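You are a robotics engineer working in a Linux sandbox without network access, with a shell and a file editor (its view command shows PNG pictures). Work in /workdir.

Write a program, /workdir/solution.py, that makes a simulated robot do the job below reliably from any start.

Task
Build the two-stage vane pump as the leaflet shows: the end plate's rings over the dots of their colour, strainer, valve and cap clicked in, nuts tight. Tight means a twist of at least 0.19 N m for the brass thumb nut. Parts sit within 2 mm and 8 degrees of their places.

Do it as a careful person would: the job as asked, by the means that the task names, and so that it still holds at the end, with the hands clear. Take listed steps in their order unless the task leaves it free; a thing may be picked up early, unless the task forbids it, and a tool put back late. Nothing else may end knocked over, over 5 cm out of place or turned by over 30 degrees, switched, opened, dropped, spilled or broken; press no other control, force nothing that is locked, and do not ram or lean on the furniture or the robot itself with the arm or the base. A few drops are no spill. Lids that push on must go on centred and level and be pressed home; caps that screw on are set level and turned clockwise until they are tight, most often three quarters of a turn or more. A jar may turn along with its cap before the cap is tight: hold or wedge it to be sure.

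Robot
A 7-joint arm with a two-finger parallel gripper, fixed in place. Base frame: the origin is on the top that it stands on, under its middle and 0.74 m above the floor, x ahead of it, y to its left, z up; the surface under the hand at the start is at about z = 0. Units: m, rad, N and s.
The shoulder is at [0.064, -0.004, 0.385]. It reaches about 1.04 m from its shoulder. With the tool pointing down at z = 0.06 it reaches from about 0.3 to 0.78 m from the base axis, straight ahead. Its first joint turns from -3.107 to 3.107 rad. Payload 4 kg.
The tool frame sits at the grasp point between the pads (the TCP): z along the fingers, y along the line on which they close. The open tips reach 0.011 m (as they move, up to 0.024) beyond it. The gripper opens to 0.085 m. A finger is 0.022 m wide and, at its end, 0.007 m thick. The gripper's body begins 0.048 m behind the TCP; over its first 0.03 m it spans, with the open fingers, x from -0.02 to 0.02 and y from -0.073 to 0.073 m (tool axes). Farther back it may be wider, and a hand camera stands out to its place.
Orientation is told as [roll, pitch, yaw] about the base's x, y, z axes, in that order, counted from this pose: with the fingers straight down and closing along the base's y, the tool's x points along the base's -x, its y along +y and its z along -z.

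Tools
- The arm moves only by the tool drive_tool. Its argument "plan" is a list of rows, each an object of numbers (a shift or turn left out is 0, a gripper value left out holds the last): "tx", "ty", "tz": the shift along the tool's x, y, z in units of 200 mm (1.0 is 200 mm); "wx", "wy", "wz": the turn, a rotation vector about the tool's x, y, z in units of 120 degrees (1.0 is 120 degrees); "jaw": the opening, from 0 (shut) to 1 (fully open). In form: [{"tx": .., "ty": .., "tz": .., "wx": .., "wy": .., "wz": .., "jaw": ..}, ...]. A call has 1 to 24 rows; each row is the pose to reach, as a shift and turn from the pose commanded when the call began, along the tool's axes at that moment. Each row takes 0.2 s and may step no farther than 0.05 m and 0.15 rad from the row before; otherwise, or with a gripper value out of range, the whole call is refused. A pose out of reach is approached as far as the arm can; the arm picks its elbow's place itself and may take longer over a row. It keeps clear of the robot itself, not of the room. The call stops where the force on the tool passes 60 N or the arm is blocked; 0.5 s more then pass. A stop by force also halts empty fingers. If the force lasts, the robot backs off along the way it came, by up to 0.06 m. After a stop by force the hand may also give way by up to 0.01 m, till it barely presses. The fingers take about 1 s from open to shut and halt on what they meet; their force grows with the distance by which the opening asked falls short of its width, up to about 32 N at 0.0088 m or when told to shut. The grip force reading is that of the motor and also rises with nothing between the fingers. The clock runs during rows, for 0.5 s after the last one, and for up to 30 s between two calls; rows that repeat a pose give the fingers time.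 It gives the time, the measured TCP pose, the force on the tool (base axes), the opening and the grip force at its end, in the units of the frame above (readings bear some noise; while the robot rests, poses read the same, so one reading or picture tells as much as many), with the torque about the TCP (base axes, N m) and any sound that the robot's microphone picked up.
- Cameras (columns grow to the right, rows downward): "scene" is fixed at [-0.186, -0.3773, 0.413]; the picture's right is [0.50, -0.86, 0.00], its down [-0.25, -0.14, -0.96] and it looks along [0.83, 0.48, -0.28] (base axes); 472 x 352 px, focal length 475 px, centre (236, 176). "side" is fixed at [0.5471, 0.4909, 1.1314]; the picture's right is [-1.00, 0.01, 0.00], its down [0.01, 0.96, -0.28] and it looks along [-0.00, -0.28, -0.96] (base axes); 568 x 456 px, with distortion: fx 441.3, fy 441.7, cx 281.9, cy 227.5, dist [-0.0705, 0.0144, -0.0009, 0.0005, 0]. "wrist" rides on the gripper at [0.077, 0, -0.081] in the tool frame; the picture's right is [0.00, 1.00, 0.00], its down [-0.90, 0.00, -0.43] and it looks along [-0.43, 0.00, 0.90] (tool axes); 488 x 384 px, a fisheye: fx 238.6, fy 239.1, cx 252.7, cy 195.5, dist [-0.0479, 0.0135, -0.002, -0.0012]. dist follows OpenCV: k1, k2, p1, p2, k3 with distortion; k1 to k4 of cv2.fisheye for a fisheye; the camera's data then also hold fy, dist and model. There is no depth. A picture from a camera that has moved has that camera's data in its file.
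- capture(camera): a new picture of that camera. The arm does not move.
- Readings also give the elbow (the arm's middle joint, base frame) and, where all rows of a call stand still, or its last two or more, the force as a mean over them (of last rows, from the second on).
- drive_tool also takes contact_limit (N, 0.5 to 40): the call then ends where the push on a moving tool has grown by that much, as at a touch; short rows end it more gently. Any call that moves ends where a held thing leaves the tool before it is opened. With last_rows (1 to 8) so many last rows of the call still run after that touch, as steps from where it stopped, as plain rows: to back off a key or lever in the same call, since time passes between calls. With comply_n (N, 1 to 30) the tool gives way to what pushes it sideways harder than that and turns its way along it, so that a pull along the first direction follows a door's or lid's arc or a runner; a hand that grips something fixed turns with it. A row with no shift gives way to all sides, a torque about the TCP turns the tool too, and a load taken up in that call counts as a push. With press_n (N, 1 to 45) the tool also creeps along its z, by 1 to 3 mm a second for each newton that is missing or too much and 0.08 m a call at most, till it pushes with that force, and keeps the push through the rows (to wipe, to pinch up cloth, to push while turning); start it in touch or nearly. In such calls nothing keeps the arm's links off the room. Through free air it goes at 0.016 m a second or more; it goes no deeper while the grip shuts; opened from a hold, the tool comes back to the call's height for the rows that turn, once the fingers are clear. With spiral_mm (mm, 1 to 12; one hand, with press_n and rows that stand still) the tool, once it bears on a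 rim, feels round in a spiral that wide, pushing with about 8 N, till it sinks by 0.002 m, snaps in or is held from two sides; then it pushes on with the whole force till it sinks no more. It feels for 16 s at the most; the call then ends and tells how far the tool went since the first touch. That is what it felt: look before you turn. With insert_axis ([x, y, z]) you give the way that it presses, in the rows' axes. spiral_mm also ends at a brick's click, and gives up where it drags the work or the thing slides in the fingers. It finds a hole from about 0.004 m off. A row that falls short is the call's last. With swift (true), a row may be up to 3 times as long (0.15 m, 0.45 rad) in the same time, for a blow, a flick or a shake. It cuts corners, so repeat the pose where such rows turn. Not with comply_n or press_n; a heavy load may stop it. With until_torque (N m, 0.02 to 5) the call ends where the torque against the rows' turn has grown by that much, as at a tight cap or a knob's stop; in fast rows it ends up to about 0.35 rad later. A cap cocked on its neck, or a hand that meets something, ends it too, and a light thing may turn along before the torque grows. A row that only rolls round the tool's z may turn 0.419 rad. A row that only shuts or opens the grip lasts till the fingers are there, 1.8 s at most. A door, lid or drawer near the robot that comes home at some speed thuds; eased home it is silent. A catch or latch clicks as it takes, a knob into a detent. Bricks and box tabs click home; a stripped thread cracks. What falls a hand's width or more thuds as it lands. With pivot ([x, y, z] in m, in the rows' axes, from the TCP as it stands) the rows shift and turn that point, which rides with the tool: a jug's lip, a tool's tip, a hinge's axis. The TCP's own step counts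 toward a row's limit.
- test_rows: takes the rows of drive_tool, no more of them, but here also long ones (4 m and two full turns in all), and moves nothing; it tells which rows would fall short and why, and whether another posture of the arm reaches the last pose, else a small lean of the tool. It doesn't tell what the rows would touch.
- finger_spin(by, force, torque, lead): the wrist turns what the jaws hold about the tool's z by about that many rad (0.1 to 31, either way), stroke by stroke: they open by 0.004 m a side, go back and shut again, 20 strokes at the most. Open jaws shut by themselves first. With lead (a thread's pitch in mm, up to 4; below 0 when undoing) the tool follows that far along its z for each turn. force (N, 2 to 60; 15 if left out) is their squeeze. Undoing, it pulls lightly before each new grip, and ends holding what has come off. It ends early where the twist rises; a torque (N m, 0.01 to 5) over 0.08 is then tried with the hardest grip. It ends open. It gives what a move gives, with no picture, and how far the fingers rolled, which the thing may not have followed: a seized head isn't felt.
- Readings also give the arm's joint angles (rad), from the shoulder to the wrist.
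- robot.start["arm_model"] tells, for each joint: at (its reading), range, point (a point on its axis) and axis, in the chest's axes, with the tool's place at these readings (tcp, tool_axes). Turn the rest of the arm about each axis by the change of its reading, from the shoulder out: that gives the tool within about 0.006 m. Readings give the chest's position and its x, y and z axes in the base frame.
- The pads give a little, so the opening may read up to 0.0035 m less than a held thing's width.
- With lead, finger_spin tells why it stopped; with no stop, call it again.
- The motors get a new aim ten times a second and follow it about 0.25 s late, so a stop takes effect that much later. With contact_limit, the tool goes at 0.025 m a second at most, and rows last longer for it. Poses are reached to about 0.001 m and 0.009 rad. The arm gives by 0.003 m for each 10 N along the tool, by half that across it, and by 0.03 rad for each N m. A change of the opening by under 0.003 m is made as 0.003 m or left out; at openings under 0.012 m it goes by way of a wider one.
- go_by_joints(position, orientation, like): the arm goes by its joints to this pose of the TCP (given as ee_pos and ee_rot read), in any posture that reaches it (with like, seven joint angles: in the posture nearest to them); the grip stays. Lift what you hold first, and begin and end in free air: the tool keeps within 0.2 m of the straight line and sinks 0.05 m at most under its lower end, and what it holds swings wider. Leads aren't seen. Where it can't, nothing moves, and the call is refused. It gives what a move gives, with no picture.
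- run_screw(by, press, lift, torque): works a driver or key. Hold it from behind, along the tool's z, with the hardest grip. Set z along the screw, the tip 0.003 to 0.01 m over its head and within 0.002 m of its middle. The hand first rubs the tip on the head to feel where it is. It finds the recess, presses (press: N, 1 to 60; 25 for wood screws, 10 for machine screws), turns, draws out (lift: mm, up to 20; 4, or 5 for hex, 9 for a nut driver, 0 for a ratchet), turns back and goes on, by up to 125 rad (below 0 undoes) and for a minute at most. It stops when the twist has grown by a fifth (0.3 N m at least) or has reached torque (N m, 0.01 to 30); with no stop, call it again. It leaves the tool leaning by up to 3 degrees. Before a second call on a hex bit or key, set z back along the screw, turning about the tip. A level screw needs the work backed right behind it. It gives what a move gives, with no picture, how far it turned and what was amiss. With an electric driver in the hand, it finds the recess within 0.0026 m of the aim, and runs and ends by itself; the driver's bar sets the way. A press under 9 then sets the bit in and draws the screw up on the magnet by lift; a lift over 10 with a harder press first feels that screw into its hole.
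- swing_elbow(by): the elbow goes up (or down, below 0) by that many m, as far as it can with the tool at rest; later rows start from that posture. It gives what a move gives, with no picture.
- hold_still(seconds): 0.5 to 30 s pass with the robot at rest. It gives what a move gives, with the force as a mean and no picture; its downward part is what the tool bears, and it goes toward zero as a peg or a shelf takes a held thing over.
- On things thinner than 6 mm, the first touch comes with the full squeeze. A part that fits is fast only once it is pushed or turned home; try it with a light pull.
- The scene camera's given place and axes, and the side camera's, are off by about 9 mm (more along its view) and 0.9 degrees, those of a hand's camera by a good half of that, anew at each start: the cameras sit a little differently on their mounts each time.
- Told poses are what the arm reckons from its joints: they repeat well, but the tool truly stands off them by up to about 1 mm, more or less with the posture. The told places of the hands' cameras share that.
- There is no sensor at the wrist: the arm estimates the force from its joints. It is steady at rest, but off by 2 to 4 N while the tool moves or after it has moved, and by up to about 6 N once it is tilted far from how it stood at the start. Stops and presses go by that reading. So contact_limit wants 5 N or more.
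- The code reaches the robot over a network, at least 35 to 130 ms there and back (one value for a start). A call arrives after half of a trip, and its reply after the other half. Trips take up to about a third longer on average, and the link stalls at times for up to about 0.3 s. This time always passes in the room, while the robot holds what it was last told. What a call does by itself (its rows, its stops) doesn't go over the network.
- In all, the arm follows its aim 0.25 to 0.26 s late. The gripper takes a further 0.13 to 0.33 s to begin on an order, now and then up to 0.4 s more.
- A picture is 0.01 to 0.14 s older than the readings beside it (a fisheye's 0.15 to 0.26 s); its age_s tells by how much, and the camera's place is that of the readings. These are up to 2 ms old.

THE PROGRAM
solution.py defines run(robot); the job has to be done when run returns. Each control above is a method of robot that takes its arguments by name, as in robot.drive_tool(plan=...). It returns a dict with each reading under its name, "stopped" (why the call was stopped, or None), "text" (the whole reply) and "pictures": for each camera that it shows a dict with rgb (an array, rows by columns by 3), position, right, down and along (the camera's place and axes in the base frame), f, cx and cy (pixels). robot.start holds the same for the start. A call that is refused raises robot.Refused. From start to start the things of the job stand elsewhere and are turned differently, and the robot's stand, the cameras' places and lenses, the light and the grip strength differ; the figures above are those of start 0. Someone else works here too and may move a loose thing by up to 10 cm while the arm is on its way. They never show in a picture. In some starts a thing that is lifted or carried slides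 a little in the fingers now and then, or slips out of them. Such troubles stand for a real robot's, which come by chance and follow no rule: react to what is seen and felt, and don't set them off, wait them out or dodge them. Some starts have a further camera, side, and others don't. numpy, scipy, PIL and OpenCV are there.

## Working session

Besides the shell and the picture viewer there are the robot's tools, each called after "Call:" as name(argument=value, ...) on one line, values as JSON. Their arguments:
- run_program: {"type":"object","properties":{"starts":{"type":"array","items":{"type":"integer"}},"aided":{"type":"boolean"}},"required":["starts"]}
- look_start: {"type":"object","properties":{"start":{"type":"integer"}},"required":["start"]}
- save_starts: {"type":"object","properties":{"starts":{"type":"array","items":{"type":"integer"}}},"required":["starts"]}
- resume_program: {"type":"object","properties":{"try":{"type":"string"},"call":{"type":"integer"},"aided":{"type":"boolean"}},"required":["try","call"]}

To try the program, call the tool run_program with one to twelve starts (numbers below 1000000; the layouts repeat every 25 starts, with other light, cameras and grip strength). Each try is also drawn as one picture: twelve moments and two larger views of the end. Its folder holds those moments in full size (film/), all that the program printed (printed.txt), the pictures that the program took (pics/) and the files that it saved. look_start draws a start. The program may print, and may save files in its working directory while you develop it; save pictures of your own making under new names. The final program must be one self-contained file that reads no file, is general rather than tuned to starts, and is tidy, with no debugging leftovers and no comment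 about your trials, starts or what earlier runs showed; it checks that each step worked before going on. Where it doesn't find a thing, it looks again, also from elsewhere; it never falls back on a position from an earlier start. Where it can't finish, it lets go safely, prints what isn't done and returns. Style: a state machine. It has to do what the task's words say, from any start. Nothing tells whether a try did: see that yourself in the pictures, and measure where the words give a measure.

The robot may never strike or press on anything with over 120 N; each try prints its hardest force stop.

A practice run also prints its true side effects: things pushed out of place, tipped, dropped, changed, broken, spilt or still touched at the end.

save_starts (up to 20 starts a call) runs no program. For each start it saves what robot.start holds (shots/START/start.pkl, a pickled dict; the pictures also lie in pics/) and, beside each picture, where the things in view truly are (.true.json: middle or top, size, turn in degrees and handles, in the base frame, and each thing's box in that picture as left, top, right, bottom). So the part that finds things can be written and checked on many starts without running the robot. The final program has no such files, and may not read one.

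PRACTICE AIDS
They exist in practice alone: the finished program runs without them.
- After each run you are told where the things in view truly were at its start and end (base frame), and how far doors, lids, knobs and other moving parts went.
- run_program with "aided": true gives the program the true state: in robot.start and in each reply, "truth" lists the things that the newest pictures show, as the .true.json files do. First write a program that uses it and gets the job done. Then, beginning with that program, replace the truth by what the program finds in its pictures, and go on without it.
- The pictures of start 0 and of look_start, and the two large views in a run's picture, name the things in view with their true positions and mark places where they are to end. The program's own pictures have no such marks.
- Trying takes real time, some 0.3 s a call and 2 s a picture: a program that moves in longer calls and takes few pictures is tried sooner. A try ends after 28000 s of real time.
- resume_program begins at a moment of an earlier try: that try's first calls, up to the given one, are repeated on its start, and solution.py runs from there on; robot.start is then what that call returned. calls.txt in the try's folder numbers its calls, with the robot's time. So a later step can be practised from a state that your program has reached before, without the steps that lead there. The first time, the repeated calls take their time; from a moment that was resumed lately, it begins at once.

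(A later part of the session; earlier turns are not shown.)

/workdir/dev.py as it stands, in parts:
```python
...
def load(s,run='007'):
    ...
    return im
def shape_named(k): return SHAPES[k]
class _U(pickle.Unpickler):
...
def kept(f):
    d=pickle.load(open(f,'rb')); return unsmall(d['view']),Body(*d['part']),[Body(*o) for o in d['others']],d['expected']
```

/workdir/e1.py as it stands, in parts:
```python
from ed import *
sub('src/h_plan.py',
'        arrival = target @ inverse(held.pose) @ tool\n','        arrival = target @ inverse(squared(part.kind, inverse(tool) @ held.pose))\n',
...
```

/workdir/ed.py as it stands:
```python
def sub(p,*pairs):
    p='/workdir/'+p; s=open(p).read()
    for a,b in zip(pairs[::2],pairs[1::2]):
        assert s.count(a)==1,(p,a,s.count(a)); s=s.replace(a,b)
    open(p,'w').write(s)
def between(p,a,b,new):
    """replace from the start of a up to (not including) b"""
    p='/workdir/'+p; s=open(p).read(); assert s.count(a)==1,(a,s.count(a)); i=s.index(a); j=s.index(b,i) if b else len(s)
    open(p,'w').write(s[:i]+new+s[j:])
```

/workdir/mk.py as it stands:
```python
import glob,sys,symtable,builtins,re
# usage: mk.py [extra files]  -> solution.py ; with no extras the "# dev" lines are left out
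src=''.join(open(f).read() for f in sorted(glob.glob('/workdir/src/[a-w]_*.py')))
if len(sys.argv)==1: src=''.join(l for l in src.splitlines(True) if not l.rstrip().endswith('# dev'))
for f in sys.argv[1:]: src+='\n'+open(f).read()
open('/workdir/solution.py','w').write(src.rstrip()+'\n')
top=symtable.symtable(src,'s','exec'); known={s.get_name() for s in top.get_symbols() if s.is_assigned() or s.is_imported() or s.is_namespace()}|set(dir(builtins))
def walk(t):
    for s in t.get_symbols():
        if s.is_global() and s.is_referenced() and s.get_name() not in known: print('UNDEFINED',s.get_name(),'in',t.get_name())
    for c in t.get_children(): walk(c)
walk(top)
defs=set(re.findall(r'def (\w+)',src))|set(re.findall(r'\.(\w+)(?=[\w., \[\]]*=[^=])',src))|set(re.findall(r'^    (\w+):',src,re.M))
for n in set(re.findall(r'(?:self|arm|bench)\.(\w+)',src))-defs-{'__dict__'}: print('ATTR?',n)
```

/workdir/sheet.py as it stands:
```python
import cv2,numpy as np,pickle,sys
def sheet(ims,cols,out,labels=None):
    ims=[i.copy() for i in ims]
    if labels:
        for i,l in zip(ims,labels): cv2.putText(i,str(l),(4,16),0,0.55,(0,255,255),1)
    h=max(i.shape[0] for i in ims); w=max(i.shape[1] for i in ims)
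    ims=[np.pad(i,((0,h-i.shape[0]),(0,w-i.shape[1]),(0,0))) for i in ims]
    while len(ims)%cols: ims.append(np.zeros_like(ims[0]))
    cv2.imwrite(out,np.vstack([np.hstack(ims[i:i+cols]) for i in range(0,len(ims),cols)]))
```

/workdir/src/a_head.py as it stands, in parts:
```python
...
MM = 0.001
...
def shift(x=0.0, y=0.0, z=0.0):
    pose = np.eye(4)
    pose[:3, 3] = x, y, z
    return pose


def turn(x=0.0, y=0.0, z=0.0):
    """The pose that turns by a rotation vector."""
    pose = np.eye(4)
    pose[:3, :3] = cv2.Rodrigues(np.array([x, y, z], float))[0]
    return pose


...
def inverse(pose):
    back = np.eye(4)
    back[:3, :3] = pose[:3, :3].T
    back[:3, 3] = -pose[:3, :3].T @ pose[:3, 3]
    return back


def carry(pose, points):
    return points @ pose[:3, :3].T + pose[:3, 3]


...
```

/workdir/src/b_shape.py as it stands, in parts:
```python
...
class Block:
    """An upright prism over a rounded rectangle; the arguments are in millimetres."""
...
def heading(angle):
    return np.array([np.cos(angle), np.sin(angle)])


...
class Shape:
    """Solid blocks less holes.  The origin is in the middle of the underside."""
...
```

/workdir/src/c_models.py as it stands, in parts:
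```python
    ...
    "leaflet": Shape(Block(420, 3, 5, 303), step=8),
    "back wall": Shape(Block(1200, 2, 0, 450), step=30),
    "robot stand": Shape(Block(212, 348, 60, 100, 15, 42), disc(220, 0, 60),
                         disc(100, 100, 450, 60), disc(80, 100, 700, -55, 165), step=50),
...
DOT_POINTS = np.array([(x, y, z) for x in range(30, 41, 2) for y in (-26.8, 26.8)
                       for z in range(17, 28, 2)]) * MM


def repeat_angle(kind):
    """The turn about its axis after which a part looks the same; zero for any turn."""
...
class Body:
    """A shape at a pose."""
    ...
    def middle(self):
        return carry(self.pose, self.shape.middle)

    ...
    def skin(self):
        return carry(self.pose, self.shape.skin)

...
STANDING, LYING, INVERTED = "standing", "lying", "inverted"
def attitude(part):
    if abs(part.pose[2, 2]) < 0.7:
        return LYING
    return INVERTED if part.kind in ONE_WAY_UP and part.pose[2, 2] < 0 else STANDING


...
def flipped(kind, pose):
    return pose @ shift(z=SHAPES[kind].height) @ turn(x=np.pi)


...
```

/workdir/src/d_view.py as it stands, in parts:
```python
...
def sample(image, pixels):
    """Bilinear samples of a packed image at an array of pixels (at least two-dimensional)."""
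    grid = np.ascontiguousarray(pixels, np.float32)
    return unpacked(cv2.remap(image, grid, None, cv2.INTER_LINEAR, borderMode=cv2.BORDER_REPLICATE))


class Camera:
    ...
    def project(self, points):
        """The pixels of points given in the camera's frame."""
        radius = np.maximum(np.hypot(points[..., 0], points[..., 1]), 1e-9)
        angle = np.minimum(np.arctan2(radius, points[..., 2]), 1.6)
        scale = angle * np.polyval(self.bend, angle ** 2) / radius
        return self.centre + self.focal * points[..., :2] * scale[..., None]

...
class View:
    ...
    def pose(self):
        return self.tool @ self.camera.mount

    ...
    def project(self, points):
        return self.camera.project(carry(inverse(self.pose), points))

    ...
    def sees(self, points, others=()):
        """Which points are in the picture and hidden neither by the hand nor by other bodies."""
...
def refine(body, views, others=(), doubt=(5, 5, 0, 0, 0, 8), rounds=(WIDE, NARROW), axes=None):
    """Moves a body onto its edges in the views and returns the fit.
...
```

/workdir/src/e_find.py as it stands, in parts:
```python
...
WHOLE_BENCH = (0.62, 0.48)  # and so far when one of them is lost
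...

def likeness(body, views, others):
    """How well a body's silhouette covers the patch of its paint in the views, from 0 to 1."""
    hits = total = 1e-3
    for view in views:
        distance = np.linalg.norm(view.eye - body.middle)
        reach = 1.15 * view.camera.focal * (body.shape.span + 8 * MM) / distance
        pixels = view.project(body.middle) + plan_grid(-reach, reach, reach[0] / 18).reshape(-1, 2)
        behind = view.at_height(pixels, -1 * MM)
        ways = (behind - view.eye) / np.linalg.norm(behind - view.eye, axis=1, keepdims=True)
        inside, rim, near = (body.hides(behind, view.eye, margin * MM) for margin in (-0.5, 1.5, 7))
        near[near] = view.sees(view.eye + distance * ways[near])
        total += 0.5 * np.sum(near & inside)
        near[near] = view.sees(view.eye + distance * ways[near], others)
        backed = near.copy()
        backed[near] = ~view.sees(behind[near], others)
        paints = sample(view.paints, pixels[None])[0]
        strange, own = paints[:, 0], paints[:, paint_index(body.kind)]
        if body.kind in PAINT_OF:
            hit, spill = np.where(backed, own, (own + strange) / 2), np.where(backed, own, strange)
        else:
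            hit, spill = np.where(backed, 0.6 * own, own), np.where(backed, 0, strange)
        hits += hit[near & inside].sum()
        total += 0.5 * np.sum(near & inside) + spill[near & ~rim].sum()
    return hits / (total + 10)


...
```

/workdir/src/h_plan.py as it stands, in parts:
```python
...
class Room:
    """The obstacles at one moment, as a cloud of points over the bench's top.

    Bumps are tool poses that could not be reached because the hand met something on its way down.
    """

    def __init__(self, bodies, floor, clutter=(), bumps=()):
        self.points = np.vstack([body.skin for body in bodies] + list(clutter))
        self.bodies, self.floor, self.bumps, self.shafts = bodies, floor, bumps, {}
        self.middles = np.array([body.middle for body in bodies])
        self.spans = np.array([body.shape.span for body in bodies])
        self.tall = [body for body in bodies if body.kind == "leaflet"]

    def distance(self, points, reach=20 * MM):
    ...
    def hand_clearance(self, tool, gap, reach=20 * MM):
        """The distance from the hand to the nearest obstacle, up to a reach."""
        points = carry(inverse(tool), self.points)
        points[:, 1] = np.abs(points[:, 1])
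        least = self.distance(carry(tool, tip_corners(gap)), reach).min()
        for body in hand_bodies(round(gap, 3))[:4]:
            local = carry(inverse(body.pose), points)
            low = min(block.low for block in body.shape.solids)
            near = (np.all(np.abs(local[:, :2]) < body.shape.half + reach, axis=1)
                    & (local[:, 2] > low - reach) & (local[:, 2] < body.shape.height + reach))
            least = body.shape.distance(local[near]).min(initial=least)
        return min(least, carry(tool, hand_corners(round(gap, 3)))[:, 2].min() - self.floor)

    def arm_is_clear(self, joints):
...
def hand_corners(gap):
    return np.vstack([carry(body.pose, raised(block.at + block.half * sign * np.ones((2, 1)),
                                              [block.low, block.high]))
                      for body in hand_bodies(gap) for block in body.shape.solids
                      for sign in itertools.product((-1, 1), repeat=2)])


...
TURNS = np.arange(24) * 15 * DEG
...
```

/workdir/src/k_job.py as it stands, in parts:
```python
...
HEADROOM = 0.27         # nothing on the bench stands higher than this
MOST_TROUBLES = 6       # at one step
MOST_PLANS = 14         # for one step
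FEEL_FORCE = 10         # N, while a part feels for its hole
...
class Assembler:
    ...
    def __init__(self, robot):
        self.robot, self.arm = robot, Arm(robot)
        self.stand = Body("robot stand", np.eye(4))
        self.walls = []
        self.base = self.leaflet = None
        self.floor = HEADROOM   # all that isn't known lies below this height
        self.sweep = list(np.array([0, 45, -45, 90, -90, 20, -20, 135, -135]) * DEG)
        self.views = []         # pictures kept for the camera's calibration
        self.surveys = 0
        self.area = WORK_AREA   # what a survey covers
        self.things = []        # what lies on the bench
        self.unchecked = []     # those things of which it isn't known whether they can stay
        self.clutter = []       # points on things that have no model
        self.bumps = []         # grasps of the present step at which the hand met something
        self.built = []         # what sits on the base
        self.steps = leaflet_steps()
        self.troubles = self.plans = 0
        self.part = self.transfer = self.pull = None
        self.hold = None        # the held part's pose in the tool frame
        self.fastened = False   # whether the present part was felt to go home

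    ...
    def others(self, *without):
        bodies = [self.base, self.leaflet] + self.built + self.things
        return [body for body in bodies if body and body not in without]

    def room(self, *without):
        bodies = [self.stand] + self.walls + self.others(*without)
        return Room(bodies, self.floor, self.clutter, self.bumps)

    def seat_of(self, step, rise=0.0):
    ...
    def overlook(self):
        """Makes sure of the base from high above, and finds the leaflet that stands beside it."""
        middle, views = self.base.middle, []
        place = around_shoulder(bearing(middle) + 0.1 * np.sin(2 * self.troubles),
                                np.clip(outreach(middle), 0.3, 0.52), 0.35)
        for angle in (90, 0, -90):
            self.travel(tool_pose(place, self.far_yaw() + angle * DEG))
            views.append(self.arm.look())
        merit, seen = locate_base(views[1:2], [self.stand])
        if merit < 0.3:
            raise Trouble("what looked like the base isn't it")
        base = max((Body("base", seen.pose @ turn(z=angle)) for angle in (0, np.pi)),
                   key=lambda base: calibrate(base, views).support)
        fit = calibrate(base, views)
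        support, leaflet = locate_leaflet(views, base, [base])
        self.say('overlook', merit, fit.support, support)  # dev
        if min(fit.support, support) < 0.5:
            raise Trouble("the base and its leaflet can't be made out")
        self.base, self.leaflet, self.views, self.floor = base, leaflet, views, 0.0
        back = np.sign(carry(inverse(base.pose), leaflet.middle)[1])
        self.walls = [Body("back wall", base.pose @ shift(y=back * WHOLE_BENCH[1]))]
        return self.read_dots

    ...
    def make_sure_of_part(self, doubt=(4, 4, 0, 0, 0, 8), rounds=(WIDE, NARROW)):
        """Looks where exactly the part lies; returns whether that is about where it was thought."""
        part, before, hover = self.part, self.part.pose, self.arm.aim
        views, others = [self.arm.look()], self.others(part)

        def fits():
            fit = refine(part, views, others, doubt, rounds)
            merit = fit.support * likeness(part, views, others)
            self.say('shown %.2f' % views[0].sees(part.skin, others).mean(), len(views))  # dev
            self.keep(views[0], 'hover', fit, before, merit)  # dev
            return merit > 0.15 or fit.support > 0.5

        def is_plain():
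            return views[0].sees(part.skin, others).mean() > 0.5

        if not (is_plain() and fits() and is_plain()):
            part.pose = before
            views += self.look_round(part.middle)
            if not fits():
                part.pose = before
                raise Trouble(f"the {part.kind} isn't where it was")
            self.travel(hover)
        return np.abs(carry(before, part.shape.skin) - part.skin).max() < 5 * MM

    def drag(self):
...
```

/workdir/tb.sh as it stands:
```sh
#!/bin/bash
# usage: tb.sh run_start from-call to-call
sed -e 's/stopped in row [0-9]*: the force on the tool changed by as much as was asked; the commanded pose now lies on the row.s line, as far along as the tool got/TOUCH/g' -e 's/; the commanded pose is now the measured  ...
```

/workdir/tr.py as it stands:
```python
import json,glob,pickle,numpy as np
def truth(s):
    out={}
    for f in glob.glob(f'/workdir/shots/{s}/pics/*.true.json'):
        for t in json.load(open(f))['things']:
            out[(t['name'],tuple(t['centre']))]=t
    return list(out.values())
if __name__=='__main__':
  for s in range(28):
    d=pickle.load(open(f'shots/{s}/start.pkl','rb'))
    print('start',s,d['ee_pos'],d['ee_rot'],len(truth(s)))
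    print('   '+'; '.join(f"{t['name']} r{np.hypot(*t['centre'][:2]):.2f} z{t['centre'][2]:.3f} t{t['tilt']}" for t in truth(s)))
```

```bash
cd /workdir && export OMP_NUM_THREADS=1 && cat > t74.py <<'E'
from dev import *
R=pickle.load(open('flip.pkl','rb'))
def relief(b,v,r0,r1):
    ring=np.linspace(r0,r1,10)[:,None,None]*MM*np.array([heading(a) for a in TURNS])
    P=np.dstack([ring+b.middle[:2],np.full(ring.shape[:2],b.skin[:,2].max())])
    L=np.log(sample(v.image,v.project(P)).mean(2)+0.04)
    return L
out=[]
for x in R:
    if x[1]!='nut' or x[2]=='lying' or x[3]*x[5]<0.15: continue
    v,p,o,e=kept(x[0]); b=Body('nut',p.pose if attitude(p)==STANDING else flipped('nut',p.pose)); refine(b,[v],o,(4,4,0,0,0,8))
    m=[]
    for r0,r1 in ((5,10),(5.5,9.5),(6,9)):
        L=relief(b,v,r0,r1); m+= [np.median(np.ptp(L,axis=0)),np.mean(np.ptp(L,axis=0)),np.mean(np.abs(np.diff(L,axis=0)).max(0))]
    d=v.eye-b.middle
    out.append((x[0],x[2],np.degrees(np.arccos(d[2]/np.linalg.norm(d))),np.linalg.norm(d),m))
pickle.dump(out,open('flip2.pkl','wb'))
S=np.array([o[4] for o in out if o[1]=='standing']); I=np.array([o[4] for o in out if o[1]=='inverted'])
np.set_printoptions(precision=3)
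print('standing med',np.median(S,0)); print('standing top3',np.sort(S,0)[-3:]); print('inverted low3',np.sort(I,0)[:3]); print('inv med',np.median(I,0))
for o in out:
    if o[1]=='inverted': print(o[0][5:],'%.0f %.3f'%o[2:4],np.array(o[4]))
E
time python3 t74.py
```

```text
standing med [0.041 0.046 0.014 0.032 0.036 0.01  0.025 0.027 0.007]
standing top3 [[0.1   0.157 0.035 0.082 0.137 0.027 0.064 0.112 0.021]
 [0.111 0.161 0.036 0.084 0.143 0.029 0.069 0.112 0.022]
 [0.116 0.167 0.038 0.096 0.148 0.031 0.076 0.121 0.023]]
inverted low3 [[0.159 0.187 0.086 0.118 0.179 0.07  0.101 0.149 0.053]
 [0.181 0.198 0.1   0.144 0.185 0.08  0.106 0.159 0.056]
 [0.195 0.289 0.129 0.156 0.222 0.091 0.118 0.168 0.059]]
inv med [0.315 0.387 0.166 0.231 0.339 0.121 0.218 0.282 0.08 ]
039_start27/k/0625_hover_nut.pkl 28 0.187 [0.249 0.336 0.143 0.157 0.291 0.107 0.143 0.271 0.073]
039_start27/k/0644_hover_nut.pkl 47 0.170 [0.487 0.491 0.138 0.371 0.367 0.1   0.29  0.273 0.071]
042_start59/k/0798_hover_nut.pkl 30 0.160 [0.281 0.453 0.227 0.218 0.422 0.155 0.218 0.415 0.117]
042_start59/k/0817_hover_nut.pkl 47 0.154 [0.473 0.572 0.176 0.396 0.443 0.13  0.356 0.338 0.089]
043_start59/k/1048_hover_nut.pkl 33 0.165 [0.206 0.289 0.129 0.156 0.222 0.091 0.101 0.168 0.059]
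043_start59/k/1134_hover_nut.pkl 25 0.167 [0.195 0.366 0.177 0.118 0.339 0.13  0.123 0.333 0.091]
043_start59/k/1228_hover_nut.pkl 26 0.168 [0.247 0.328 0.163 0.218 0.287 0.12  0.187 0.249 0.091]
043_start59/k/1247_hover_nut.pkl 10 0.182 [0.181 0.198 0.1   0.144 0.179 0.08  0.106 0.159 0.056]
044_start64/k/0615_hover_nut.pkl 11 0.196 [0.159 0.187 0.086 0.156 0.185 0.07  0.118 0.149 0.053]
044_start64/k/0690_hover_nut.pkl 47 0.170 [0.5   0.519 0.166 0.395 0.385 0.124 0.262 0.282 0.082]
044_start64/k/0744_hover_nut.pkl 25 0.185 [0.45  0.476 0.22  0.377 0.392 0.151 0.247 0.324 0.101]
044_start64/k/0760_hover_nut.pkl 26 0.183 [0.315 0.379 0.169 0.231 0.334 0.123 0.204 0.321 0.09 ]
044_start64/k/0824_hover_nut.pkl 26 0.183 [0.345 0.387 0.158 0.318 0.315 0.11  0.254 0.257 0.071]
044_start64/k/0883_hover_nut.pkl 26 0.183 [0.354 0.418 0.17  0.345 0.342 0.123 0.243 0.284 0.08 ]
044_start64/k/0942_hover_nut.pkl 26 0.184 [0.442 0.462 0.167 0.394 0.379 0.121 0.283 0.285 0.079]
real	0m8.403s
user	0m7.431s
sys	0m0.565s
```

```bash
cd /workdir && ./tb.sh 044_start64 85 175 200; echo; ./tb.sh 044_start68 375 445 200; sed -n 95,176p src/b_shape.py | grep -n "skin" 
```

```text
 [85 172s] seat tall rotor sup 0.71 n 175 merit 0.27 [ 0.2 0.2 -0.3] [-0. 0. -1.1] 
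 [85 172s] empty tall stator sup 0.17 n 208 merit 0.04
choose [85 172s real 717 cpu 136] tall stator
 [85 172s] plan tall stator hold [-0.01 0. 25.45] up [ 0. -0. -1.] True 0.072
 [89 182s] hover tall stator sup 0.78 n 278 merit 0.65 [ 0.3 -0.2 -0. ] [ 0. -0. 0.1] 
 [92 188s] gripped 53.9/53.8 37.7 [-0.42 0. 25.68] [-0.5 0.7 -0.2]
 [98 202s] hand tall stator sup 0.24 n 231 [-0.1 0.5 1. ] [ 0. -1.1 0. ] 
 [99 203s] settled [ 0.2 -0.2 99.1] [ 1.3 1.2 -4. ]
 [100 208s] down [-0.6 -0.2 9.8] [ 0.9 0.8 -3.6] TOUCH
 [102 226s] spiral [-0.1 0.3 8.8] [ 6.7 7. -1.3] 
 [103 227s] down [-0.2 0.3 8.7] [ 1.4 2.2 -2.4] TOUCH
 [105 245s] spiral [-0.5 0.4 7.5] [0. 1.5 1.7] 
 [106 246s] down [-0. 0.2 7.4] [ 0.8 1.2 -1.2] TOUCH
 [108 264s] spiral [-0.4 0.5 6.8] [ 1. 0.7 -2.4] 
 [109 265s] down [-0.2 0.6 6.7] [ 1.7 0.9 -2.9] TOUCH
 [111 283s] spiral [0.5 0.5 5.5] [ 3.6 11. 0.9] 
 [111 283s] TROUBLE the tall stator doesn't go in 
put_away [112 284s real 800 cpu 139] tall stator
 [117 294s] hand tall stator sup 0.32 n 225 [-0.7 1.4 1.4] [ 0. -2.7 0.2] 
 [119 296s] set down 9.06226761314127 [ 0.1 0.9 -2.5]
choose [121 299s real 810 cpu 139] tall stator
 [121 299s] plan tall stator hold [ 0. 0.01 25.45] up [-0. -0. -1.] True 0.072
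 [125 302s] hover tall stator sup 0.80 n 278 merit 0.67 [-1.5 -1.7 -0. ] [ 0. -0. 0.2] 
 [128 308s] gripped 53.9/53.8 37.7 [ 0.52 0. 25.68] [-0.7 1.9 0.7]
 [134 316s] hand tall stator sup 0.69 n 223 [ 1.3 -0.4 -1.1] [-0. 0.3 -0. ] 
 [139 321s] settled [-0.2 0.1 99.5] [ 0.9 0.4 -2.9]
 [140 326s] down [-1. -0.4 1. ] [-1.5 0.5 3.6] 
 [145 332s] seat tall stator sup 0.81 n 242 merit 0.44 [0.4 0.3 0.3] [-0. 0. -0.2] 
 [145 332s] empty tall vane sup 0.66 n 24 merit 0.00
choose [145 332s real 829 cpu 140] tall vane
 [145 332s] plan tall vane hold [-4. 0. 41.41] up [-0. 0. -1.] True 0.023
 [150 339s] shown 0.84 1
 [150 339s] hover tall vane sup 0.74 n 84 merit 0.59 [0.3 1. 0. ] [ 0. -0. 7.2] 
 [153 345s] gripped 4.9/4.9 35.5 [-3.81 0. 41.94] [-0.3 0.8 -0.3]
 [160 356s] hand tall vane sup 0.30 n 12 [0.2 0. 0.5] [-0. -0.4 0. ] 
 [165 360s] settled [-0.5 -1. 18.8] [ 1.6 0.8 -1.2]
 [166 362s] down [-0.2 -0.2 -1.3] [ 1.1 -0.5 -0.8] 
 [171 367s] seat tall vane sup 0.27 n 12 merit 0.00 [-0. 0. -0.1] [-0. 0. -0.] 

 [378 680s] hover valve sup 0.69 n 124 merit 0.60 [ 0.1 -0.7 -0. ] [-0. 0. -0.3] 
 [381 685s] gripped 16.1/16.8 32.5 [-12.08 0. 27.19] [-1.8 0.6 0.1]
 refused 3 [-0.07 0.15 0.08 2.29 0.69 0.65 1.42] [-0.49 1.62 0. 2.44 0.68 -1.85 0.59]
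 [388 707s] hand valve sup 0.83 n 73 [-0.7 0.4 -0.1] [ 0. -0.5 0. ] 
 [390 710s] set down 0.5787328013468591 [-2.6 0.4 0.6]
choose [392 713s real 1109 cpu 202] valve
 [392 713s] plan valve hold [ 0. 0. 33.79] up [-0. 0. -1.] True 0.035
 [393 714s] TROUBLE there is no free way 
survey [396 720s real 1112 cpu 203] valve
 [435 808s] surveyed 12 missing [] []
choose [435 808s real 1228 cpu 248] valve
 [435 808s] plan valve hold [-0.01 0.01 33.79] up [ 0. -0. -1.] True 0.035
 [439 839s] hover valve sup 0.85 n 111 merit 0.69 [ 0.1 0. -0. ] [ 0. -0. 0.] 
 [442 844s] gripped 16.3/16.8 32.4 [-0.04 0. 33.68] [-1.6 0.2 0.4]
70:    def skin(self):
```

```bash
cd /workdir && sed -n 55,100p src/b_shape.py; grep -h " hand " runs/0{39,40,42,44}_*/log.txt | sed -e 's/.*\] hand //' | awk '{k=$1; if ($2!="sup") k=k" "$2; for(i=1;i<=NF;i++) if($i=="sup") s=$(i+1); n[k]++; if (s<0.45) lo[k]++; if (s<0.35) vl[k]++} END {for (k in n) print k, n[k], lo[k]+0, vl[k]+0}'
```

```text
def disc(diameter, low, high, x=0.0, y=0.0, kind=SOLID):
    return Block(diameter, diameter, low, high, x, y, diameter / 2, kind)


def heading(angle):
    return np.array([np.cos(angle), np.sin(angle)])


def spread(length, step, least):
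    """Evenly spaced fractions of a length, about a step apart."""
    count = max(least, round(length / step)) if length > 1e-6 else 0
    return (np.arange(count) + 0.5) / max(count, 1)


def raised(points, height):
    return np.column_stack([points, np.broadcast_to(height, len(points))])


def plan_grid(low, high, step):
    """The points of a level grid between two corners; rows run along x."""
    return np.stack(np.meshgrid(*(np.arange(a + step / 2, b, step) for a, b in zip(low, high))), -1)


class Shape:
    """Solid blocks less holes.  The origin is in the middle of the underside."""

    def __init__(self, *blocks, step=1.5):
        self.blocks, self.step = blocks, step * MM
        self.solids = [b for b in blocks if b.kind in (SOLID, BEVEL)]
        self.holes = [b for b in blocks if b.kind == HOLE]
        self.height = max(b.high for b in self.solids)
        self.half = np.max([np.abs(b.at) + b.half for b in self.solids], axis=0)
        self.radius = max(np.linalg.norm(np.abs(b.at) + b.half - b.corner) + b.corner
                          for b in self.solids)
        self.middle = UP * self.height / 2
        self.span = np.hypot(self.radius, self.height / 2)
        self.rims, self.rim_tangents = self._find_rims()

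    def distance(self, points):
        """How far points (in the shape's frame) are outside it; below zero inside."""
        distance = np.min([b.distance(points) for b in self.solids], axis=0)
        for hole in self.holes:
            distance = np.maximum(distance, -hole.distance(points))
        return distance

    def _is_crease(self, points, first, second):
spacer 76 0 0
tall vane 85 20 8
cap 52 6 0
nut 106 2 0
strainer 99 11 0
end plate 38 0 0
[782 1607s] 1 0 0
tall rotor 41 0 0
short rotor 43 2 0
tall stator 44 2 2
[477 924s] 1 0 0
short stator 41 1 1
middle plate 40 0 0
valve 92 7 1
short vane 88 18 7
```

```bash
cd /workdir && export OMP_NUM_THREADS=1 && sed -n 120,145p src/b_shape.py; cat > t75.py <<'E'
from dev import *
rows=[]
for f in sorted(glob.glob(f'runs/0[34][0-9]_*/k/*_hand_*.pkl')):
    if int(f[5:8])<39: continue
    v,p,o,e=kept(f); out=[]
    for slide in (0,4,8,12):
        b=Body(p.kind,shift(z=-slide*MM)@e); fit=refine(b,[v],doubt=(1,0.5,1.5,0.3,2,2 if 'rotor' in p.kind else 0.3),axes=v.tool)
        out.append((fit.support,fit.count,likeness(b,[v],()),(e[2,3]-b.pose[2,3])/MM))
        if slide==0 and fit.support>0.6: break
    rows.append((f,p.kind,np.array(out)))
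pickle.dump(rows,open('slide.pkl','wb')); print(len(rows))
for f,k,o in rows:
    if len(o)>1:
        j=o[:,0].argmax()
        if o[j,0]>o[0,0]+0.08 and abs(o[j,3]-o[0,3])>2: print(f[5:],' | '.join('%.2f %d %.2f %.1f'%tuple(x) for x in o))
E
time python3 t75.py | cut -c1-200 | head -50
```

```text
    def edges(self, eye):
        """Points and tangents of all edges, with the contours that an eye sees on round sides."""
        uprights = [np.empty((0, 3))]
        for block in self.solids + self.holes:
            low, high = max(block.low, 0.0), min(block.high, self.height)
            heights = low + (high - low) * spread(high - low, self.step, least=2)
            for centre, angle in block.corners():
                if block.corner == 0:
                    points = raised(np.tile(centre, (len(heights), 1)), heights)
                    uprights.append(points[self._is_crease(points, *np.eye(3)[:2])])
                    continue
                way = eye[:2] - centre
                if block.kind != SOLID or np.linalg.norm(way) <= block.corner:
                    continue
                for side in (-1, 1):
                    normal = np.arctan2(way[1], way[0])
                    normal += side * np.arccos(block.corner / np.linalg.norm(way))
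                    if abs(wrap(normal - angle - np.pi / 4)) <= np.pi / 4:
                        foot = centre + block.corner * heading(normal)
                        points = raised(np.tile(foot, (len(heights), 1)), heights)
                        uprights.append(points[np.abs(self.distance(points)) < 0.05 * MM])
        uprights = np.vstack(uprights)
        return (np.vstack([self.rims, uprights]),
                np.vstack([self.rim_tangents, np.tile(UP, (len(uprights), 1))]))

    def hides(self, points, eye, margin=-0.02 * MM):
849
039_start27/k/0123_hand_tall_vane.pkl 0.31 7 0.31 -0.4 | 0.13 12 0.25 3.6 | 0.15 18 0.22 7.9 | 0.53 33 0.19 12.0
039_start27/k/0266_hand_short_vane.pkl 0.60 6 0.26 -1.4 | 0.44 7 0.22 3.3 | 0.07 10 0.18 7.9 | 0.72 30 0.16 12.8
039_start27/k/0654_hand_nut.pkl 0.49 116 0.93 0.4 | 0.63 120 0.93 4.4 | 0.61 126 0.93 7.4 | 0.24 128 0.76 11.9
039_start30/k/0302_hand_short_vane.pkl 0.46 7 0.26 -0.8 | 0.49 7 0.25 3.5 | 0.53 7 0.22 7.5 | 0.77 31 0.17 12.9
039_start30/k/0569_hand_strainer.pkl 0.52 92 0.58 0.6 | 0.52 93 0.55 4.4 | 0.49 97 0.53 8.1 | 0.60 103 0.50 12.5
039_start32/k/0118_hand_tall_vane.pkl 0.37 10 0.26 -0.1 | 0.41 22 0.20 4.1 | 0.37 34 0.19 7.0 | 0.47 44 0.16 12.5
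039_start32/k/0256_hand_short_vane.pkl 0.48 7 0.20 -0.0 | 0.55 17 0.20 4.3 | 0.57 22 0.19 6.7 | 0.68 38 0.16 12.5
039_start33/k/0147_hand_tall_vane.pkl 0.38 7 0.29 -0.1 | 0.03 8 0.25 3.9 | 0.54 22 0.21 8.7 | 0.54 34 0.21 11.8
039_start33/k/0395_hand_short_vane.pkl 0.59 8 0.18 -0.3 | 0.28 13 0.20 3.2 | 0.64 24 0.18 7.3 | 0.76 41 0.15 12.7
039_start34/k/0427_hand_strainer.pkl 0.44 106 0.70 0.1 | 0.59 109 0.72 2.2 | 0.30 122 0.61 7.1 | 0.27 136 0.40 12.5
039_start35/k/0358_hand_short_vane.pkl 0.54 28 0.70 0.3 | 0.65 42 0.71 4.0 | 0.55 42 0.68 8.2 | 0.53 42 0.66 12.3
039_start36/k/0558_hand_strainer.pkl 0.53 99 0.40 0.1 | 0.64 109 0.42 2.1 | 0.28 104 0.41 9.8 | 0.31 112 0.40 13.2
039_start37/k/0304_hand_short_vane.pkl 0.21 15 0.18 0.6 | 0.32 20 0.21 3.4 | 0.51 29 0.18 7.7 | 0.53 46 0.13 13.2
039_start38/k/0114_hand_tall_vane.pkl 0.28 8 0.26 -0.3 | 0.48 18 0.24 3.8 | 0.43 24 0.22 8.1 | 0.40 36 0.22 11.9
039_start38/k/0252_hand_short_vane.pkl 0.34 6 0.21 -0.1 | 0.70 13 0.19 4.3 | 0.71 14 0.19 6.6 | 0.60 28 0.16 13.3
039_start38/k/0275_hand_short_vane.pkl 0.46 18 0.19 1.1 | 0.47 22 0.19 3.6 | 0.34 24 0.16 8.3 | 0.61 31 0.17 10.6
039_start38/k/0545_hand_strainer.pkl 0.38 104 0.74 -0.3 | 0.58 104 0.76 2.0 | 0.21 110 0.65 6.5 | 0.23 135 0.40 12.2
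040_start39/k/0269_hand_short_vane.pkl 0.48 7 0.28 -0.2 | 0.43 7 0.24 3.7 | 0.67 27 0.19 8.5 | 0.72 41 0.15 11.9
040_start41/k/0285_hand_short_vane.pkl 0.52 11 0.15 0.3 | 0.47 14 0.16 2.8 | 0.54 21 0.19 7.4 | 0.71 34 0.16 12.6
040_start42/k/0118_hand_tall_vane.pkl 0.55 8 0.25 0.8 | 0.47 11 0.27 3.5 | 0.46 20 0.21 8.0 | 0.66 42 0.20 12.5
040_start49/k/0223_hand_tall_vane.pkl 0.34 8 0.22 -0.4 | 0.28 26 0.20 3.8 | 0.42 34 0.20 8.1 | 0.48 57 0.17 12.4
040_start49/k/0357_hand_short_vane.pkl 0.52 9 0.31 -0.3 | 0.37 11 0.27 3.3 | 0.55 28 0.18 8.3 | 0.66 45 0.17 12.4
040_start51/k/0143_hand_tall_vane.pkl 0.41 7 0.32 -0.3 | 0.45 16 0.26 4.0 | 0.49 29 0.25 9.3 | 0.56 31 0.23 11.7
040_start51/k/0330_hand_short_vane.pkl 0.36 7 0.26 -0.8 | 0.44 7 0.25 3.2 | 0.35 14 0.20 7.8 | 0.62 31 0.16 12.8
040_start51/k/0352_hand_short_vane.pkl 0.41 11 0.20 -0.1 | 0.20 16 0.19 2.5 | 0.41 34 0.17 9.4 | 0.53 37 0.15 12.3
040_start53/k/0284_hand_short_vane.pkl 0.42 14 0.17 0.4 | 0.54 22 0.20 3.7 | 0.30 25 0.19 7.9 | 0.44 34 0.19 11.6
040_start56/k/0121_hand_tall_vane.pkl 0.25 8 0.25 0.3 | 0.58 12 0.24 3.8 | 0.27 13 0.23 7.9 | 0.46 29 0.21 12.3
040_start71/k/0070_hand_short_vane.pkl 0.00 0 0.28 0.0 | 0.00 4 0.21 4.0 | 0.14 5 0.29 7.5 | 0.10 7 0.27 12.1
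040_start71/k/0141_hand_tall_vane.pkl 0.31 21 0.16 0.9 | 0.27 23 0.16 3.2 | 0.39 39 0.18 8.0 | 0.48 48 0.20 12.4
042_start52/k/0122_hand_tall_vane.pkl 0.39 14 0.30 0.7 | 0.66 14 0.26 3.9 | 0.51 16 0.24 6.8 | 0.62 29 0.21 12.1
042_start52/k/0497_hand_spacer.pkl 0.52 56 0.59 -0.2 | 0.64 59 0.60 2.1 | 0.27 59 0.43 6.7 | 0.40 70 0.21 13.4
042_start55/k/0624_hand_nut.pkl 0.56 83 0.58 1.4 | 0.71 83 0.58 3.1 | 0.72 79 0.58 4.2 | 0.26 89 0.47 13.0
042_start57/k/0284_hand_short_vane.pkl 0.44 12 0.18 0.1 | 0.36 19 0.19 3.5 | 0.50 22 0.17 8.0 | 0.59 37 0.16 12.0
042_start57/k/0426_hand_strainer.pkl 0.51 95 0.65 0.8 | 0.60 97 0.66 3.1 | 0.66 99 0.66 5.4 | 0.25 120 0.55 12.0
042_start58/k/0283_hand_tall_vane.pkl 0.40 8 0.24 0.3 | 0.42 9 0.24 3.0 | 0.56 23 0.21 7.9 | 0.64 35 0.21 12.3
042_start61/k/0197_hand_tall_vane.pkl 0.59 7 0.44 -0.3 | 0.33 11 0.41 3.0 | 0.63 24 0.33 8.3 | 0.68 36 0.26 12.0
042_start61/k/0301_hand_short_vane.pkl 0.43 7 0.26 -0.3 | 0.20 7 0.27 3.4 | 0.17 20 0.25 7.4 | 0.64 41 0.17 12.9
042_start63/k/0292_hand_short_vane.pkl 0.53 10 0.21 -0.3 | 0.44 13 0.20 3.0 | 0.57 27 0.19 7.9 | 0.72 37 0.16 12.7
042_start63/k/0453_hand_strainer.pkl 0.53 121 0.75 -0.4 | 0.71 121 0.75 2.0 | 0.32 115 0.61 6.8 | 0.34 136 0.41 12.1
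044_start50/k/0319_hand_short_vane.pkl 0.41 16 0.18 0.2 | 0.38 37 0.20 2.8 | 0.47 31 0.18 7.6 | 0.69 51 0.14 14.1
044_start58/k/0156_hand_tall_vane.pkl 0.47 7 0.26 -0.5 | 0.01 7 0.20 4.0 | 0.63 23 0.20 8.1 | 0.73 28 0.20 12.0
044_start58/k/0308_hand_short_vane.pkl 0.39 7 0.27 -1.1 | 0.00 7 0.22 3.8 | 0.51 17 0.18 8.0 | 0.71 24 0.16 12.1
044_start64/k/0098_hand_tall_stator.pkl 0.24 231 0.72 1.0 | 0.69 253 0.72 9.8 | 0.70 252 0.71 10.0 | 0.70 253 0.71 10.2
044_start64/k/0117_hand_tall_stator.pkl 0.32 225 0.79 1.4 | 0.74 252 0.82 9.8 | 0.75 254 0.82 10.0 | 0.74 253 0.82 10.2
044_start64/k/0160_hand_tall_vane.pkl 0.30 12 0.26 0.5 | 0.31 25 0.22 4.2 | 0.49 48 0.20 7.5 | 0.42 56 0.19 12.2
044_start64/k/0303_hand_short_vane.pkl 0.27 12 0.32 -0.3 | 0.34 12 0.30 3.9 | 0.65 58 0.22 7.9 | 0.66 63 0.19 11.9
044_start64/k/0329_hand_short_vane.pkl 0.53 13 0.21 0.2 | 0.48 19 0.21 3.4 | 0.27 21 0.20 8.5 | 0.72 50 0.16 13.3
044_start64/k/0769_hand_nut.pkl 0.55 72 0.59 1.5 | 0.68 75 0.60 5.1 | 0.73 76 0.59 6.4 | 0.38 84 0.52 12.5
044_start65/k/0124_hand_tall_vane.pkl 0.36 11 0.26 -0.3 | 0.23 19 0.25 3.4 | 0.43 32 0.22 7.6 | 0.50 42 0.21 12.2
real	3m10.116s
user	3m2.476s
sys	0m6.338s
```

```bash
cd /workdir && sed -n 145,176p src/b_shape.py; for s in runs/04[024]_*; do grep "^retreat" $s/log.txt | tail -1 | awk -v s=$s '{printf "%s:%s/%s ", substr(s,6), $3, $7}'; done
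```

```text
    def hides(self, points, eye, margin=-0.02 * MM):
        """Which points the shape hides from an eye, all in its own frame."""
        ways = eye - points
        length = np.linalg.norm(ways, axis=1)
        ways /= length[:, None]
        along = np.sum((self.middle - points) * ways, axis=1)
        miss = np.linalg.norm(points + along[:, None] * ways - self.middle, axis=1)
        chord = np.sqrt(np.maximum((self.span + margin) ** 2 - miss ** 2, 0))
        gone, end = np.maximum(along - chord, 0.4 * MM), np.minimum(along + chord, length)
        hidden = np.zeros(len(points), bool)
        live = np.flatnonzero(gone < end)
        while len(live):
            clear = self.distance(points[live] + gone[live, None] * ways[live]) - margin
            hidden[live] = clear < 0
            gone[live] += np.maximum(clear, np.clip(gone[live], 0.5 * MM, 2 * MM))
            live = live[(clear >= 0) & (gone[live] < end[live])]
        return hidden

    @cached_property
    def skin(self):
        """Points all over the shape's faces, for clearance checks."""
        step, points = np.clip(self.span / 12, 2 * MM, 15 * MM), []
        for block in self.solids:
            outline, _ = block.outline(step)
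            if block.corner == 0:
                outline = np.vstack([outline, [centre for centre, _ in block.corners()]])
            count = 2 + int((block.high - block.low) / step)
            points += [raised(outline, z) for z in np.linspace(block.low, block.high, count)]
            face = plan_grid(block.at - block.half, block.at + block.half, step).reshape(-1, 2)
            points.append(raised(face[block.plan_distance(face) < 0], block.high))
        points = np.vstack(points)
        return points[np.abs(self.distance(points)) < 0.1 * MM]
040_start39:1685s/190] 040_start40:1788s/260] 040_start41:1728s/218] 040_start42:1403s/152] 040_start49:1542s/191] 040_start51:1524s/165] 040_start53:1472s/151] 040_start56:1351s/140] 040_start71:1598s/237] 040_start73:1496s/134] 042_start52:1348s/149] 042_start54:1382s/161] 042_start55:1554s/202] 042_start57:1380s/134] 042_start58:1612s/1344] 042_start59:2339s/398] 042_start60:846s/299] 042_start61:1452s/182] 042_start62:1597s/218] 042_start63:1450s/149] 044_start50:1476s/245] 044_start58:1635s/227] 044_start64:3462s/369] 044_start65:1415s/187] 044_start66:1400s/223] 044_start67:1518s/255] 044_start68:1536s/274] 044_start69:1570s/349] 044_start70:1506s/277] 044_start72:1355s/218] 
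```

```bash
cd /workdir && cat > p1.py <<'E'
from ed import *
K='src/k_job.py'; H='src/h_plan.py'; F='src/e_find.py'
sub('src/c_models.py','''    "back wall": Shape(Block(1200, 2, 0, 450), step=30),
''','')
sub(K,'''        self.walls = []
''','''        self.walls = []         # planes that the hand stays in front of
''',
'''        bodies = [self.stand] + self.walls + self.others(*without)
        return Room(bodies, self.floor, self.clutter, self.bumps)
''','''        bodies = [self.stand] + self.others(*without)
        return Room(bodies, self.floor, self.clutter, self.bumps, self.walls)
''',
'''[Body("back wall", base.pose @ shift(y=back * WHOLE_BENCH[1]))]''','''[base.pose @ shift(y=back * WHOLE_BENCH[1]) @ turn(x=back * np.pi / 2)]''',
'MOST_TROUBLES = 6       # at one step','MOST_TROUBLES = 9       # at one step',
'MOST_PLANS = 14         # for one step','MOST_PLANS = 24         # for one step',
'''        return np.abs(carry(before, part.shape.skin) - part.skin).max() < 5 * MM
''','''        if part.kind == "nut":
            set_right_way_up(part, views[0], others)
        return np.abs(carry(before, part.shape.skin) - part.skin).max() < 5 * MM
''')
sub(H,'''    Bumps are tool poses that could not be reached because the hand met something on its way down.
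''','''    Bumps are tool poses that could not be reached because the hand met something on its way down.
    Walls are poses whose z axis points into the free space.
''',
'''    def __init__(self, bodies, floor, clutter=(), bumps=()):
''','''    def __init__(self, bodies, floor, clutter=(), bumps=(), walls=()):
''',
'''        self.tall = [body''','''        self.to_planes = [inverse(plane) for plane in (shift(z=floor), *walls)]
        self.tall = [body''',
'''        return min(least, carry(tool, hand_corners(round(gap, 3)))[:, 2].min() - self.floor)
''','''        corners = carry(tool, hand_corners(round(gap, 3)))
        return min(least, *(carry(to_plane, corners)[:, 2].min() for to_plane in self.to_planes))
''')
sub(F,'''def likeness(body''','''def set_right_way_up(nut, view, others):
    """Turns a nut's model over if a close view disagrees: its head is plain, its neck a step."""
    top = np.append(nut.middle[:2], nut.skin[:, 2].max())
    if attitude(nut) == LYING or (view.eye - top)[2] < 0.6 * np.linalg.norm(view.eye - top):
        return
    spokes = top + np.array([np.outer(np.linspace(5, 10, 10) * MM, (*heading(angle), 0))
                             for angle in range(19)])
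    spokes = spokes[view.sees(spokes[:, 0], others) & view.sees(spokes[:, -1], others)]
    if len(spokes) > 10:
        light = np.log(sample(view.image, view.project(spokes)).mean(axis=2) + 0.04)
        has_step = np.abs(np.diff(light)).max(axis=1).mean() > 0.06
        if has_step != (attitude(nut) == INVERTED):
            nut.pose = flipped(nut.kind, nut.pose)


def likeness(body''')
E
python3 p1.py; export OMP_NUM_THREADS=1; cat > t74.py <<'E'
from dev import *
import collections
R=pickle.load(open('flip.pkl','rb')); c=collections.Counter()
for x in R:
    if x[1]!='nut' or x[3]*x[5]<0.15: continue
    v,p,o,e=kept(x[0])
    for pose in (p.pose,flipped('nut',p.pose)):
        b=Body('nut',pose); refine(b,[v],o,(4,4,0,0,0,8)); a0=attitude(b); set_right_way_up(b,v,o); c[x[2],a0,attitude(b)]+=1
        if attitude(b)!=x[2]: print(x[0],x[2],a0)
print(c)
E
python3 t74.py
```

```text
runs/033_start17/k/0580_hover_nut.pkl standing inverted
runs/033_start17/k/0607_hover_nut.pkl standing inverted
runs/033_start2/k/0495_hover_nut.pkl standing inverted
runs/033_start21/k/0503_hover_nut.pkl standing inverted
runs/033_start21/k/0553_hover_nut.pkl standing inverted
runs/033_start24/k/0700_hover_nut.pkl standing inverted
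runs/034_start25/k/0673_hover_nut.pkl standing inverted
runs/034_start26/k/0647_hover_nut.pkl standing inverted
runs/034_start28/k/0667_hover_nut.pkl standing inverted
runs/034_start43/k/0524_hover_nut.pkl standing inverted
runs/034_start45/k/0555_hover_nut.pkl standing inverted
runs/034_start46/k/0735_hover_nut.pkl standing inverted
runs/034_start48/k/0736_hover_nut.pkl standing inverted
runs/039_start27/k/0527_hover_nut.pkl standing inverted
runs/039_start30/k/0674_hover_nut.pkl standing inverted
runs/039_start32/k/0564_hover_nut.pkl standing inverted
runs/039_start34/k/0527_hover_nut.pkl standing inverted
runs/039_start35/k/0645_hover_nut.pkl standing inverted
runs/039_start36/k/0620_hover_nut.pkl standing inverted
runs/040_start39/k/0696_hover_nut.pkl standing inverted
runs/040_start49/k/0600_hover_nut.pkl standing inverted
runs/040_start53/k/0553_hover_nut.pkl standing inverted
runs/040_start71/k/0598_hover_nut.pkl standing inverted
runs/040_start71/k/0642_hover_nut.pkl standing inverted
runs/040_start73/k/0601_hover_nut.pkl standing inverted
runs/042_start52/k/0512_hover_nut.pkl standing inverted
runs/042_start55/k/0641_hover_nut.pkl standing inverted
runs/042_start57/k/0527_hover_nut.pkl standing inverted
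runs/042_start57/k/0556_hover_nut.pkl standing inverted
runs/042_start59/k/0740_hover_nut.pkl standing inverted
runs/042_start59/k/0857_hover_nut.pkl standing inverted
runs/042_start63/k/0593_hover_nut.pkl standing inverted
runs/044_start58/k/0651_hover_nut.pkl standing inverted
runs/044_start68/k/0556_hover_nut.pkl standing inverted
Counter({('standing', 'standing', 'standing'): 154, ('standing', 'inverted', 'standing'): 120, ('standing', 'inverted', 'inverted'): 34, ('inverted', 'inverted', 'inverted'): 15, ('inverted', 'standing', 'inverted'): 15, ('lying', 'lying', 'lying'): 12})
```

```bash
cd /workdir && cat > p1.py <<'E'
from ed import *
between('src/e_find.py','def set_right_way_up','def likeness(body','''def is_other_way_up(nut, view, others):
    """Whether a close view shows a nut's plain head where its neck is thought to be, or so."""
    is_inverted, way = attitude(nut) == INVERTED, view.eye - nut.middle
    if attitude(nut) == LYING or way[2] < 0.6 * np.linalg.norm(way):
        return False
    upright = Body(nut.kind, flipped(nut.kind, nut.pose) if is_inverted else nut.pose)
    refine(upright, [view], others, doubt=(4, 4, 0, 0, 0, 0))
    spokes = carry(upright.pose, NUT_SPOKES)
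    spokes = spokes[view.sees(spokes[:, 0], others) & view.sees(spokes[:, -1], others)]
    if len(spokes) < len(NUT_SPOKES) / 2:
        return False
    light = np.log(sample(view.image, view.project(spokes)).mean(axis=2) + 0.04)
    has_neck = np.abs(np.diff(light)).max(axis=1).mean() > 0.06
    return has_neck != is_inverted


''')
sub('src/e_find.py','''"""Whether a close view shows a nut's plain head where its neck is thought to be, or so."""''','''"""Whether a close view belies which end of a nut is up: its plain head or its stepped neck."""''')
sub('src/c_models.py','''                       for z in range(17, 28, 2)]) * MM
''','''                       for z in range(17, 28, 2)]) * MM
NUT_SPOKES = np.array([[(*radius * heading(a), 14) for radius in np.linspace(5, 10, 10)]
                       for a in range(19)]) * MM
''')
sub('src/k_job.py','''        if part.kind == "nut":
            set_right_way_up(part, views[0], others)
''','''        if part.kind == "nut" and is_other_way_up(part, views[0], others):
            self.say('other way up')  # dev
            part.pose = flipped(part.kind, part.pose)
''')
E
python3 p1.py; export OMP_NUM_THREADS=1; sed -i 's/set_right_way_up(b,v,o);/b.pose=flipped("nut",b.pose) if is_other_way_up(b,v,o) else b.pose;/' t74.py; python3 t74.py | tail; ls runs/044_start64/st | sort -n | tr '\n' ' ' | tail -c 330
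```

```text
Counter({('standing', 'standing', 'standing'): 154, ('standing', 'inverted', 'standing'): 154, ('inverted', 'inverted', 'inverted'): 15, ('inverted', 'standing', 'inverted'): 15, ('lying', 'lying', 'lying'): 12})
l 620.pkl 625.pkl 629.pkl 634.pkl 639.pkl 641.pkl 645.pkl 686.pkl 690.pkl 695.pkl 696.pkl 700.pkl 739.pkl 744.pkl 749.pkl 752.pkl 756.pkl 760.pkl 765.pkl 769.pkl 771.pkl 776.pkl 780.pkl 820.pkl 824.pkl 827.pkl 828.pkl 836.pkl 840.pkl 879.pkl 883.pkl 886.pkl 887.pkl 895.pkl 899.pkl 938.pkl 942.pkl 945.pkl 946.pkl 954.pkl 958.pkl 
```

```bash
cd /workdir && python3 mk.py x_tab.py x_dev.py; cat >> x_dev.py <<'E'
E
python3 - <<'E'
import json
json.dump(["044_start64",780,"a.walls=[]"],open('/workdir/resume.json','w'))
E
sed -i 's/^def shape_named(k): return SHAPES\[k\]/def shape_named(k): return SHAPES.get(k)/' x_dev.py dev.py; python3 mk.py x_tab.py x_dev.py
```

```text
ATTR? astype
ATTR? astype
```

Call:
resume_program(try="044_start64", call=780)

```text
start 64: the program ran to its end; ended at 2442 s after 148 calls; force stops 0; side effects: none; picture: runs/045_start64/film.png
truly, at the start (base frame, m): tall stator middle [0.696, 0.283, 0.015], turned -36.0 degrees; tall rotor middle [0.343, 0.262, 0.015], turned 124.0 degrees; tall vane middle [0.552, 0.353, 0.023], turned -117.0 degrees; tall vane middle [0.538, 0.326, 0.023], turned -117.0 degrees; middle plate middle [0.425, 0.023, 0.016], turned -156.0 degrees; short stator middle [0.507, 0.468, 0.009], turned 19.0 degrees; short rotor middle [0.801, 0.434, 0.009], turned 115.0 degrees; short vane middle [0.635, 0.224, 0.009], turned 145.0 degrees; short vane middle [0.631, 0.126, 0.009], turned 60.0 degrees; end plate middle [0.461, -0.059, 0.017], turned -156.0 degrees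; steel spacer middle [0.339, 0.157, 0.008], turned 12.0 degrees; steel spacer middle [0.3, 0.311, 0.008], turned 75.0 degrees; inlet strainer middle [0.352, -0.11, 0.009], turned -93.0 degrees; exhaust valve middle [0.618, 0.06, 0.009], turned -93.0 degrees; shaft cap middle [0.435, 0.175, 0.013], turned 42.0 degrees; brass thumb nut middle [0.698, 0.162, 0.007], turned -152.0 degrees
truly, at the end (base frame, m): tall stator middle [0.523, 0.169, 0.053], turned 45.0 degrees; tall rotor middle [0.522, 0.172, 0.053], turned 45.0 degrees; tall vane middle [0.512, 0.161, 0.053], turned -135.0 degrees; tall vane middle [0.532, 0.182, 0.053], turned -135.0 degrees; middle plate middle [0.523, 0.169, 0.072], turned -135.0 degrees; short stator middle [0.523, 0.169, 0.085], turned 45.0 degrees; short rotor middle [0.522, 0.171, 0.085], turned -135.0 degrees; short vane middle [0.532, 0.182, 0.085], turned 43.0 degrees; end plate middle [0.524, 0.17, 0.099], turned -135.0 degrees; steel spacer middle [0.556, 0.203, 0.112], turned 124.0 degrees; steel spacer middle [0.491, 0.137, 0.112], turned 78.0 degrees; inlet strainer middle [0.542, 0.188, 0.107], turned -134.0 degrees; exhaust valve middle [0.505, 0.151, 0.107], turned -119.0 degrees; shaft cap middle [0.524, 0.17, 0.108], turned -109.0 degrees; brass thumb nut middle [0.556, 0.202, 0.127], turned 132.0 degrees; brass thumb nut middle [0.491, 0.137, 0.127], turned -17.0 degrees
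```

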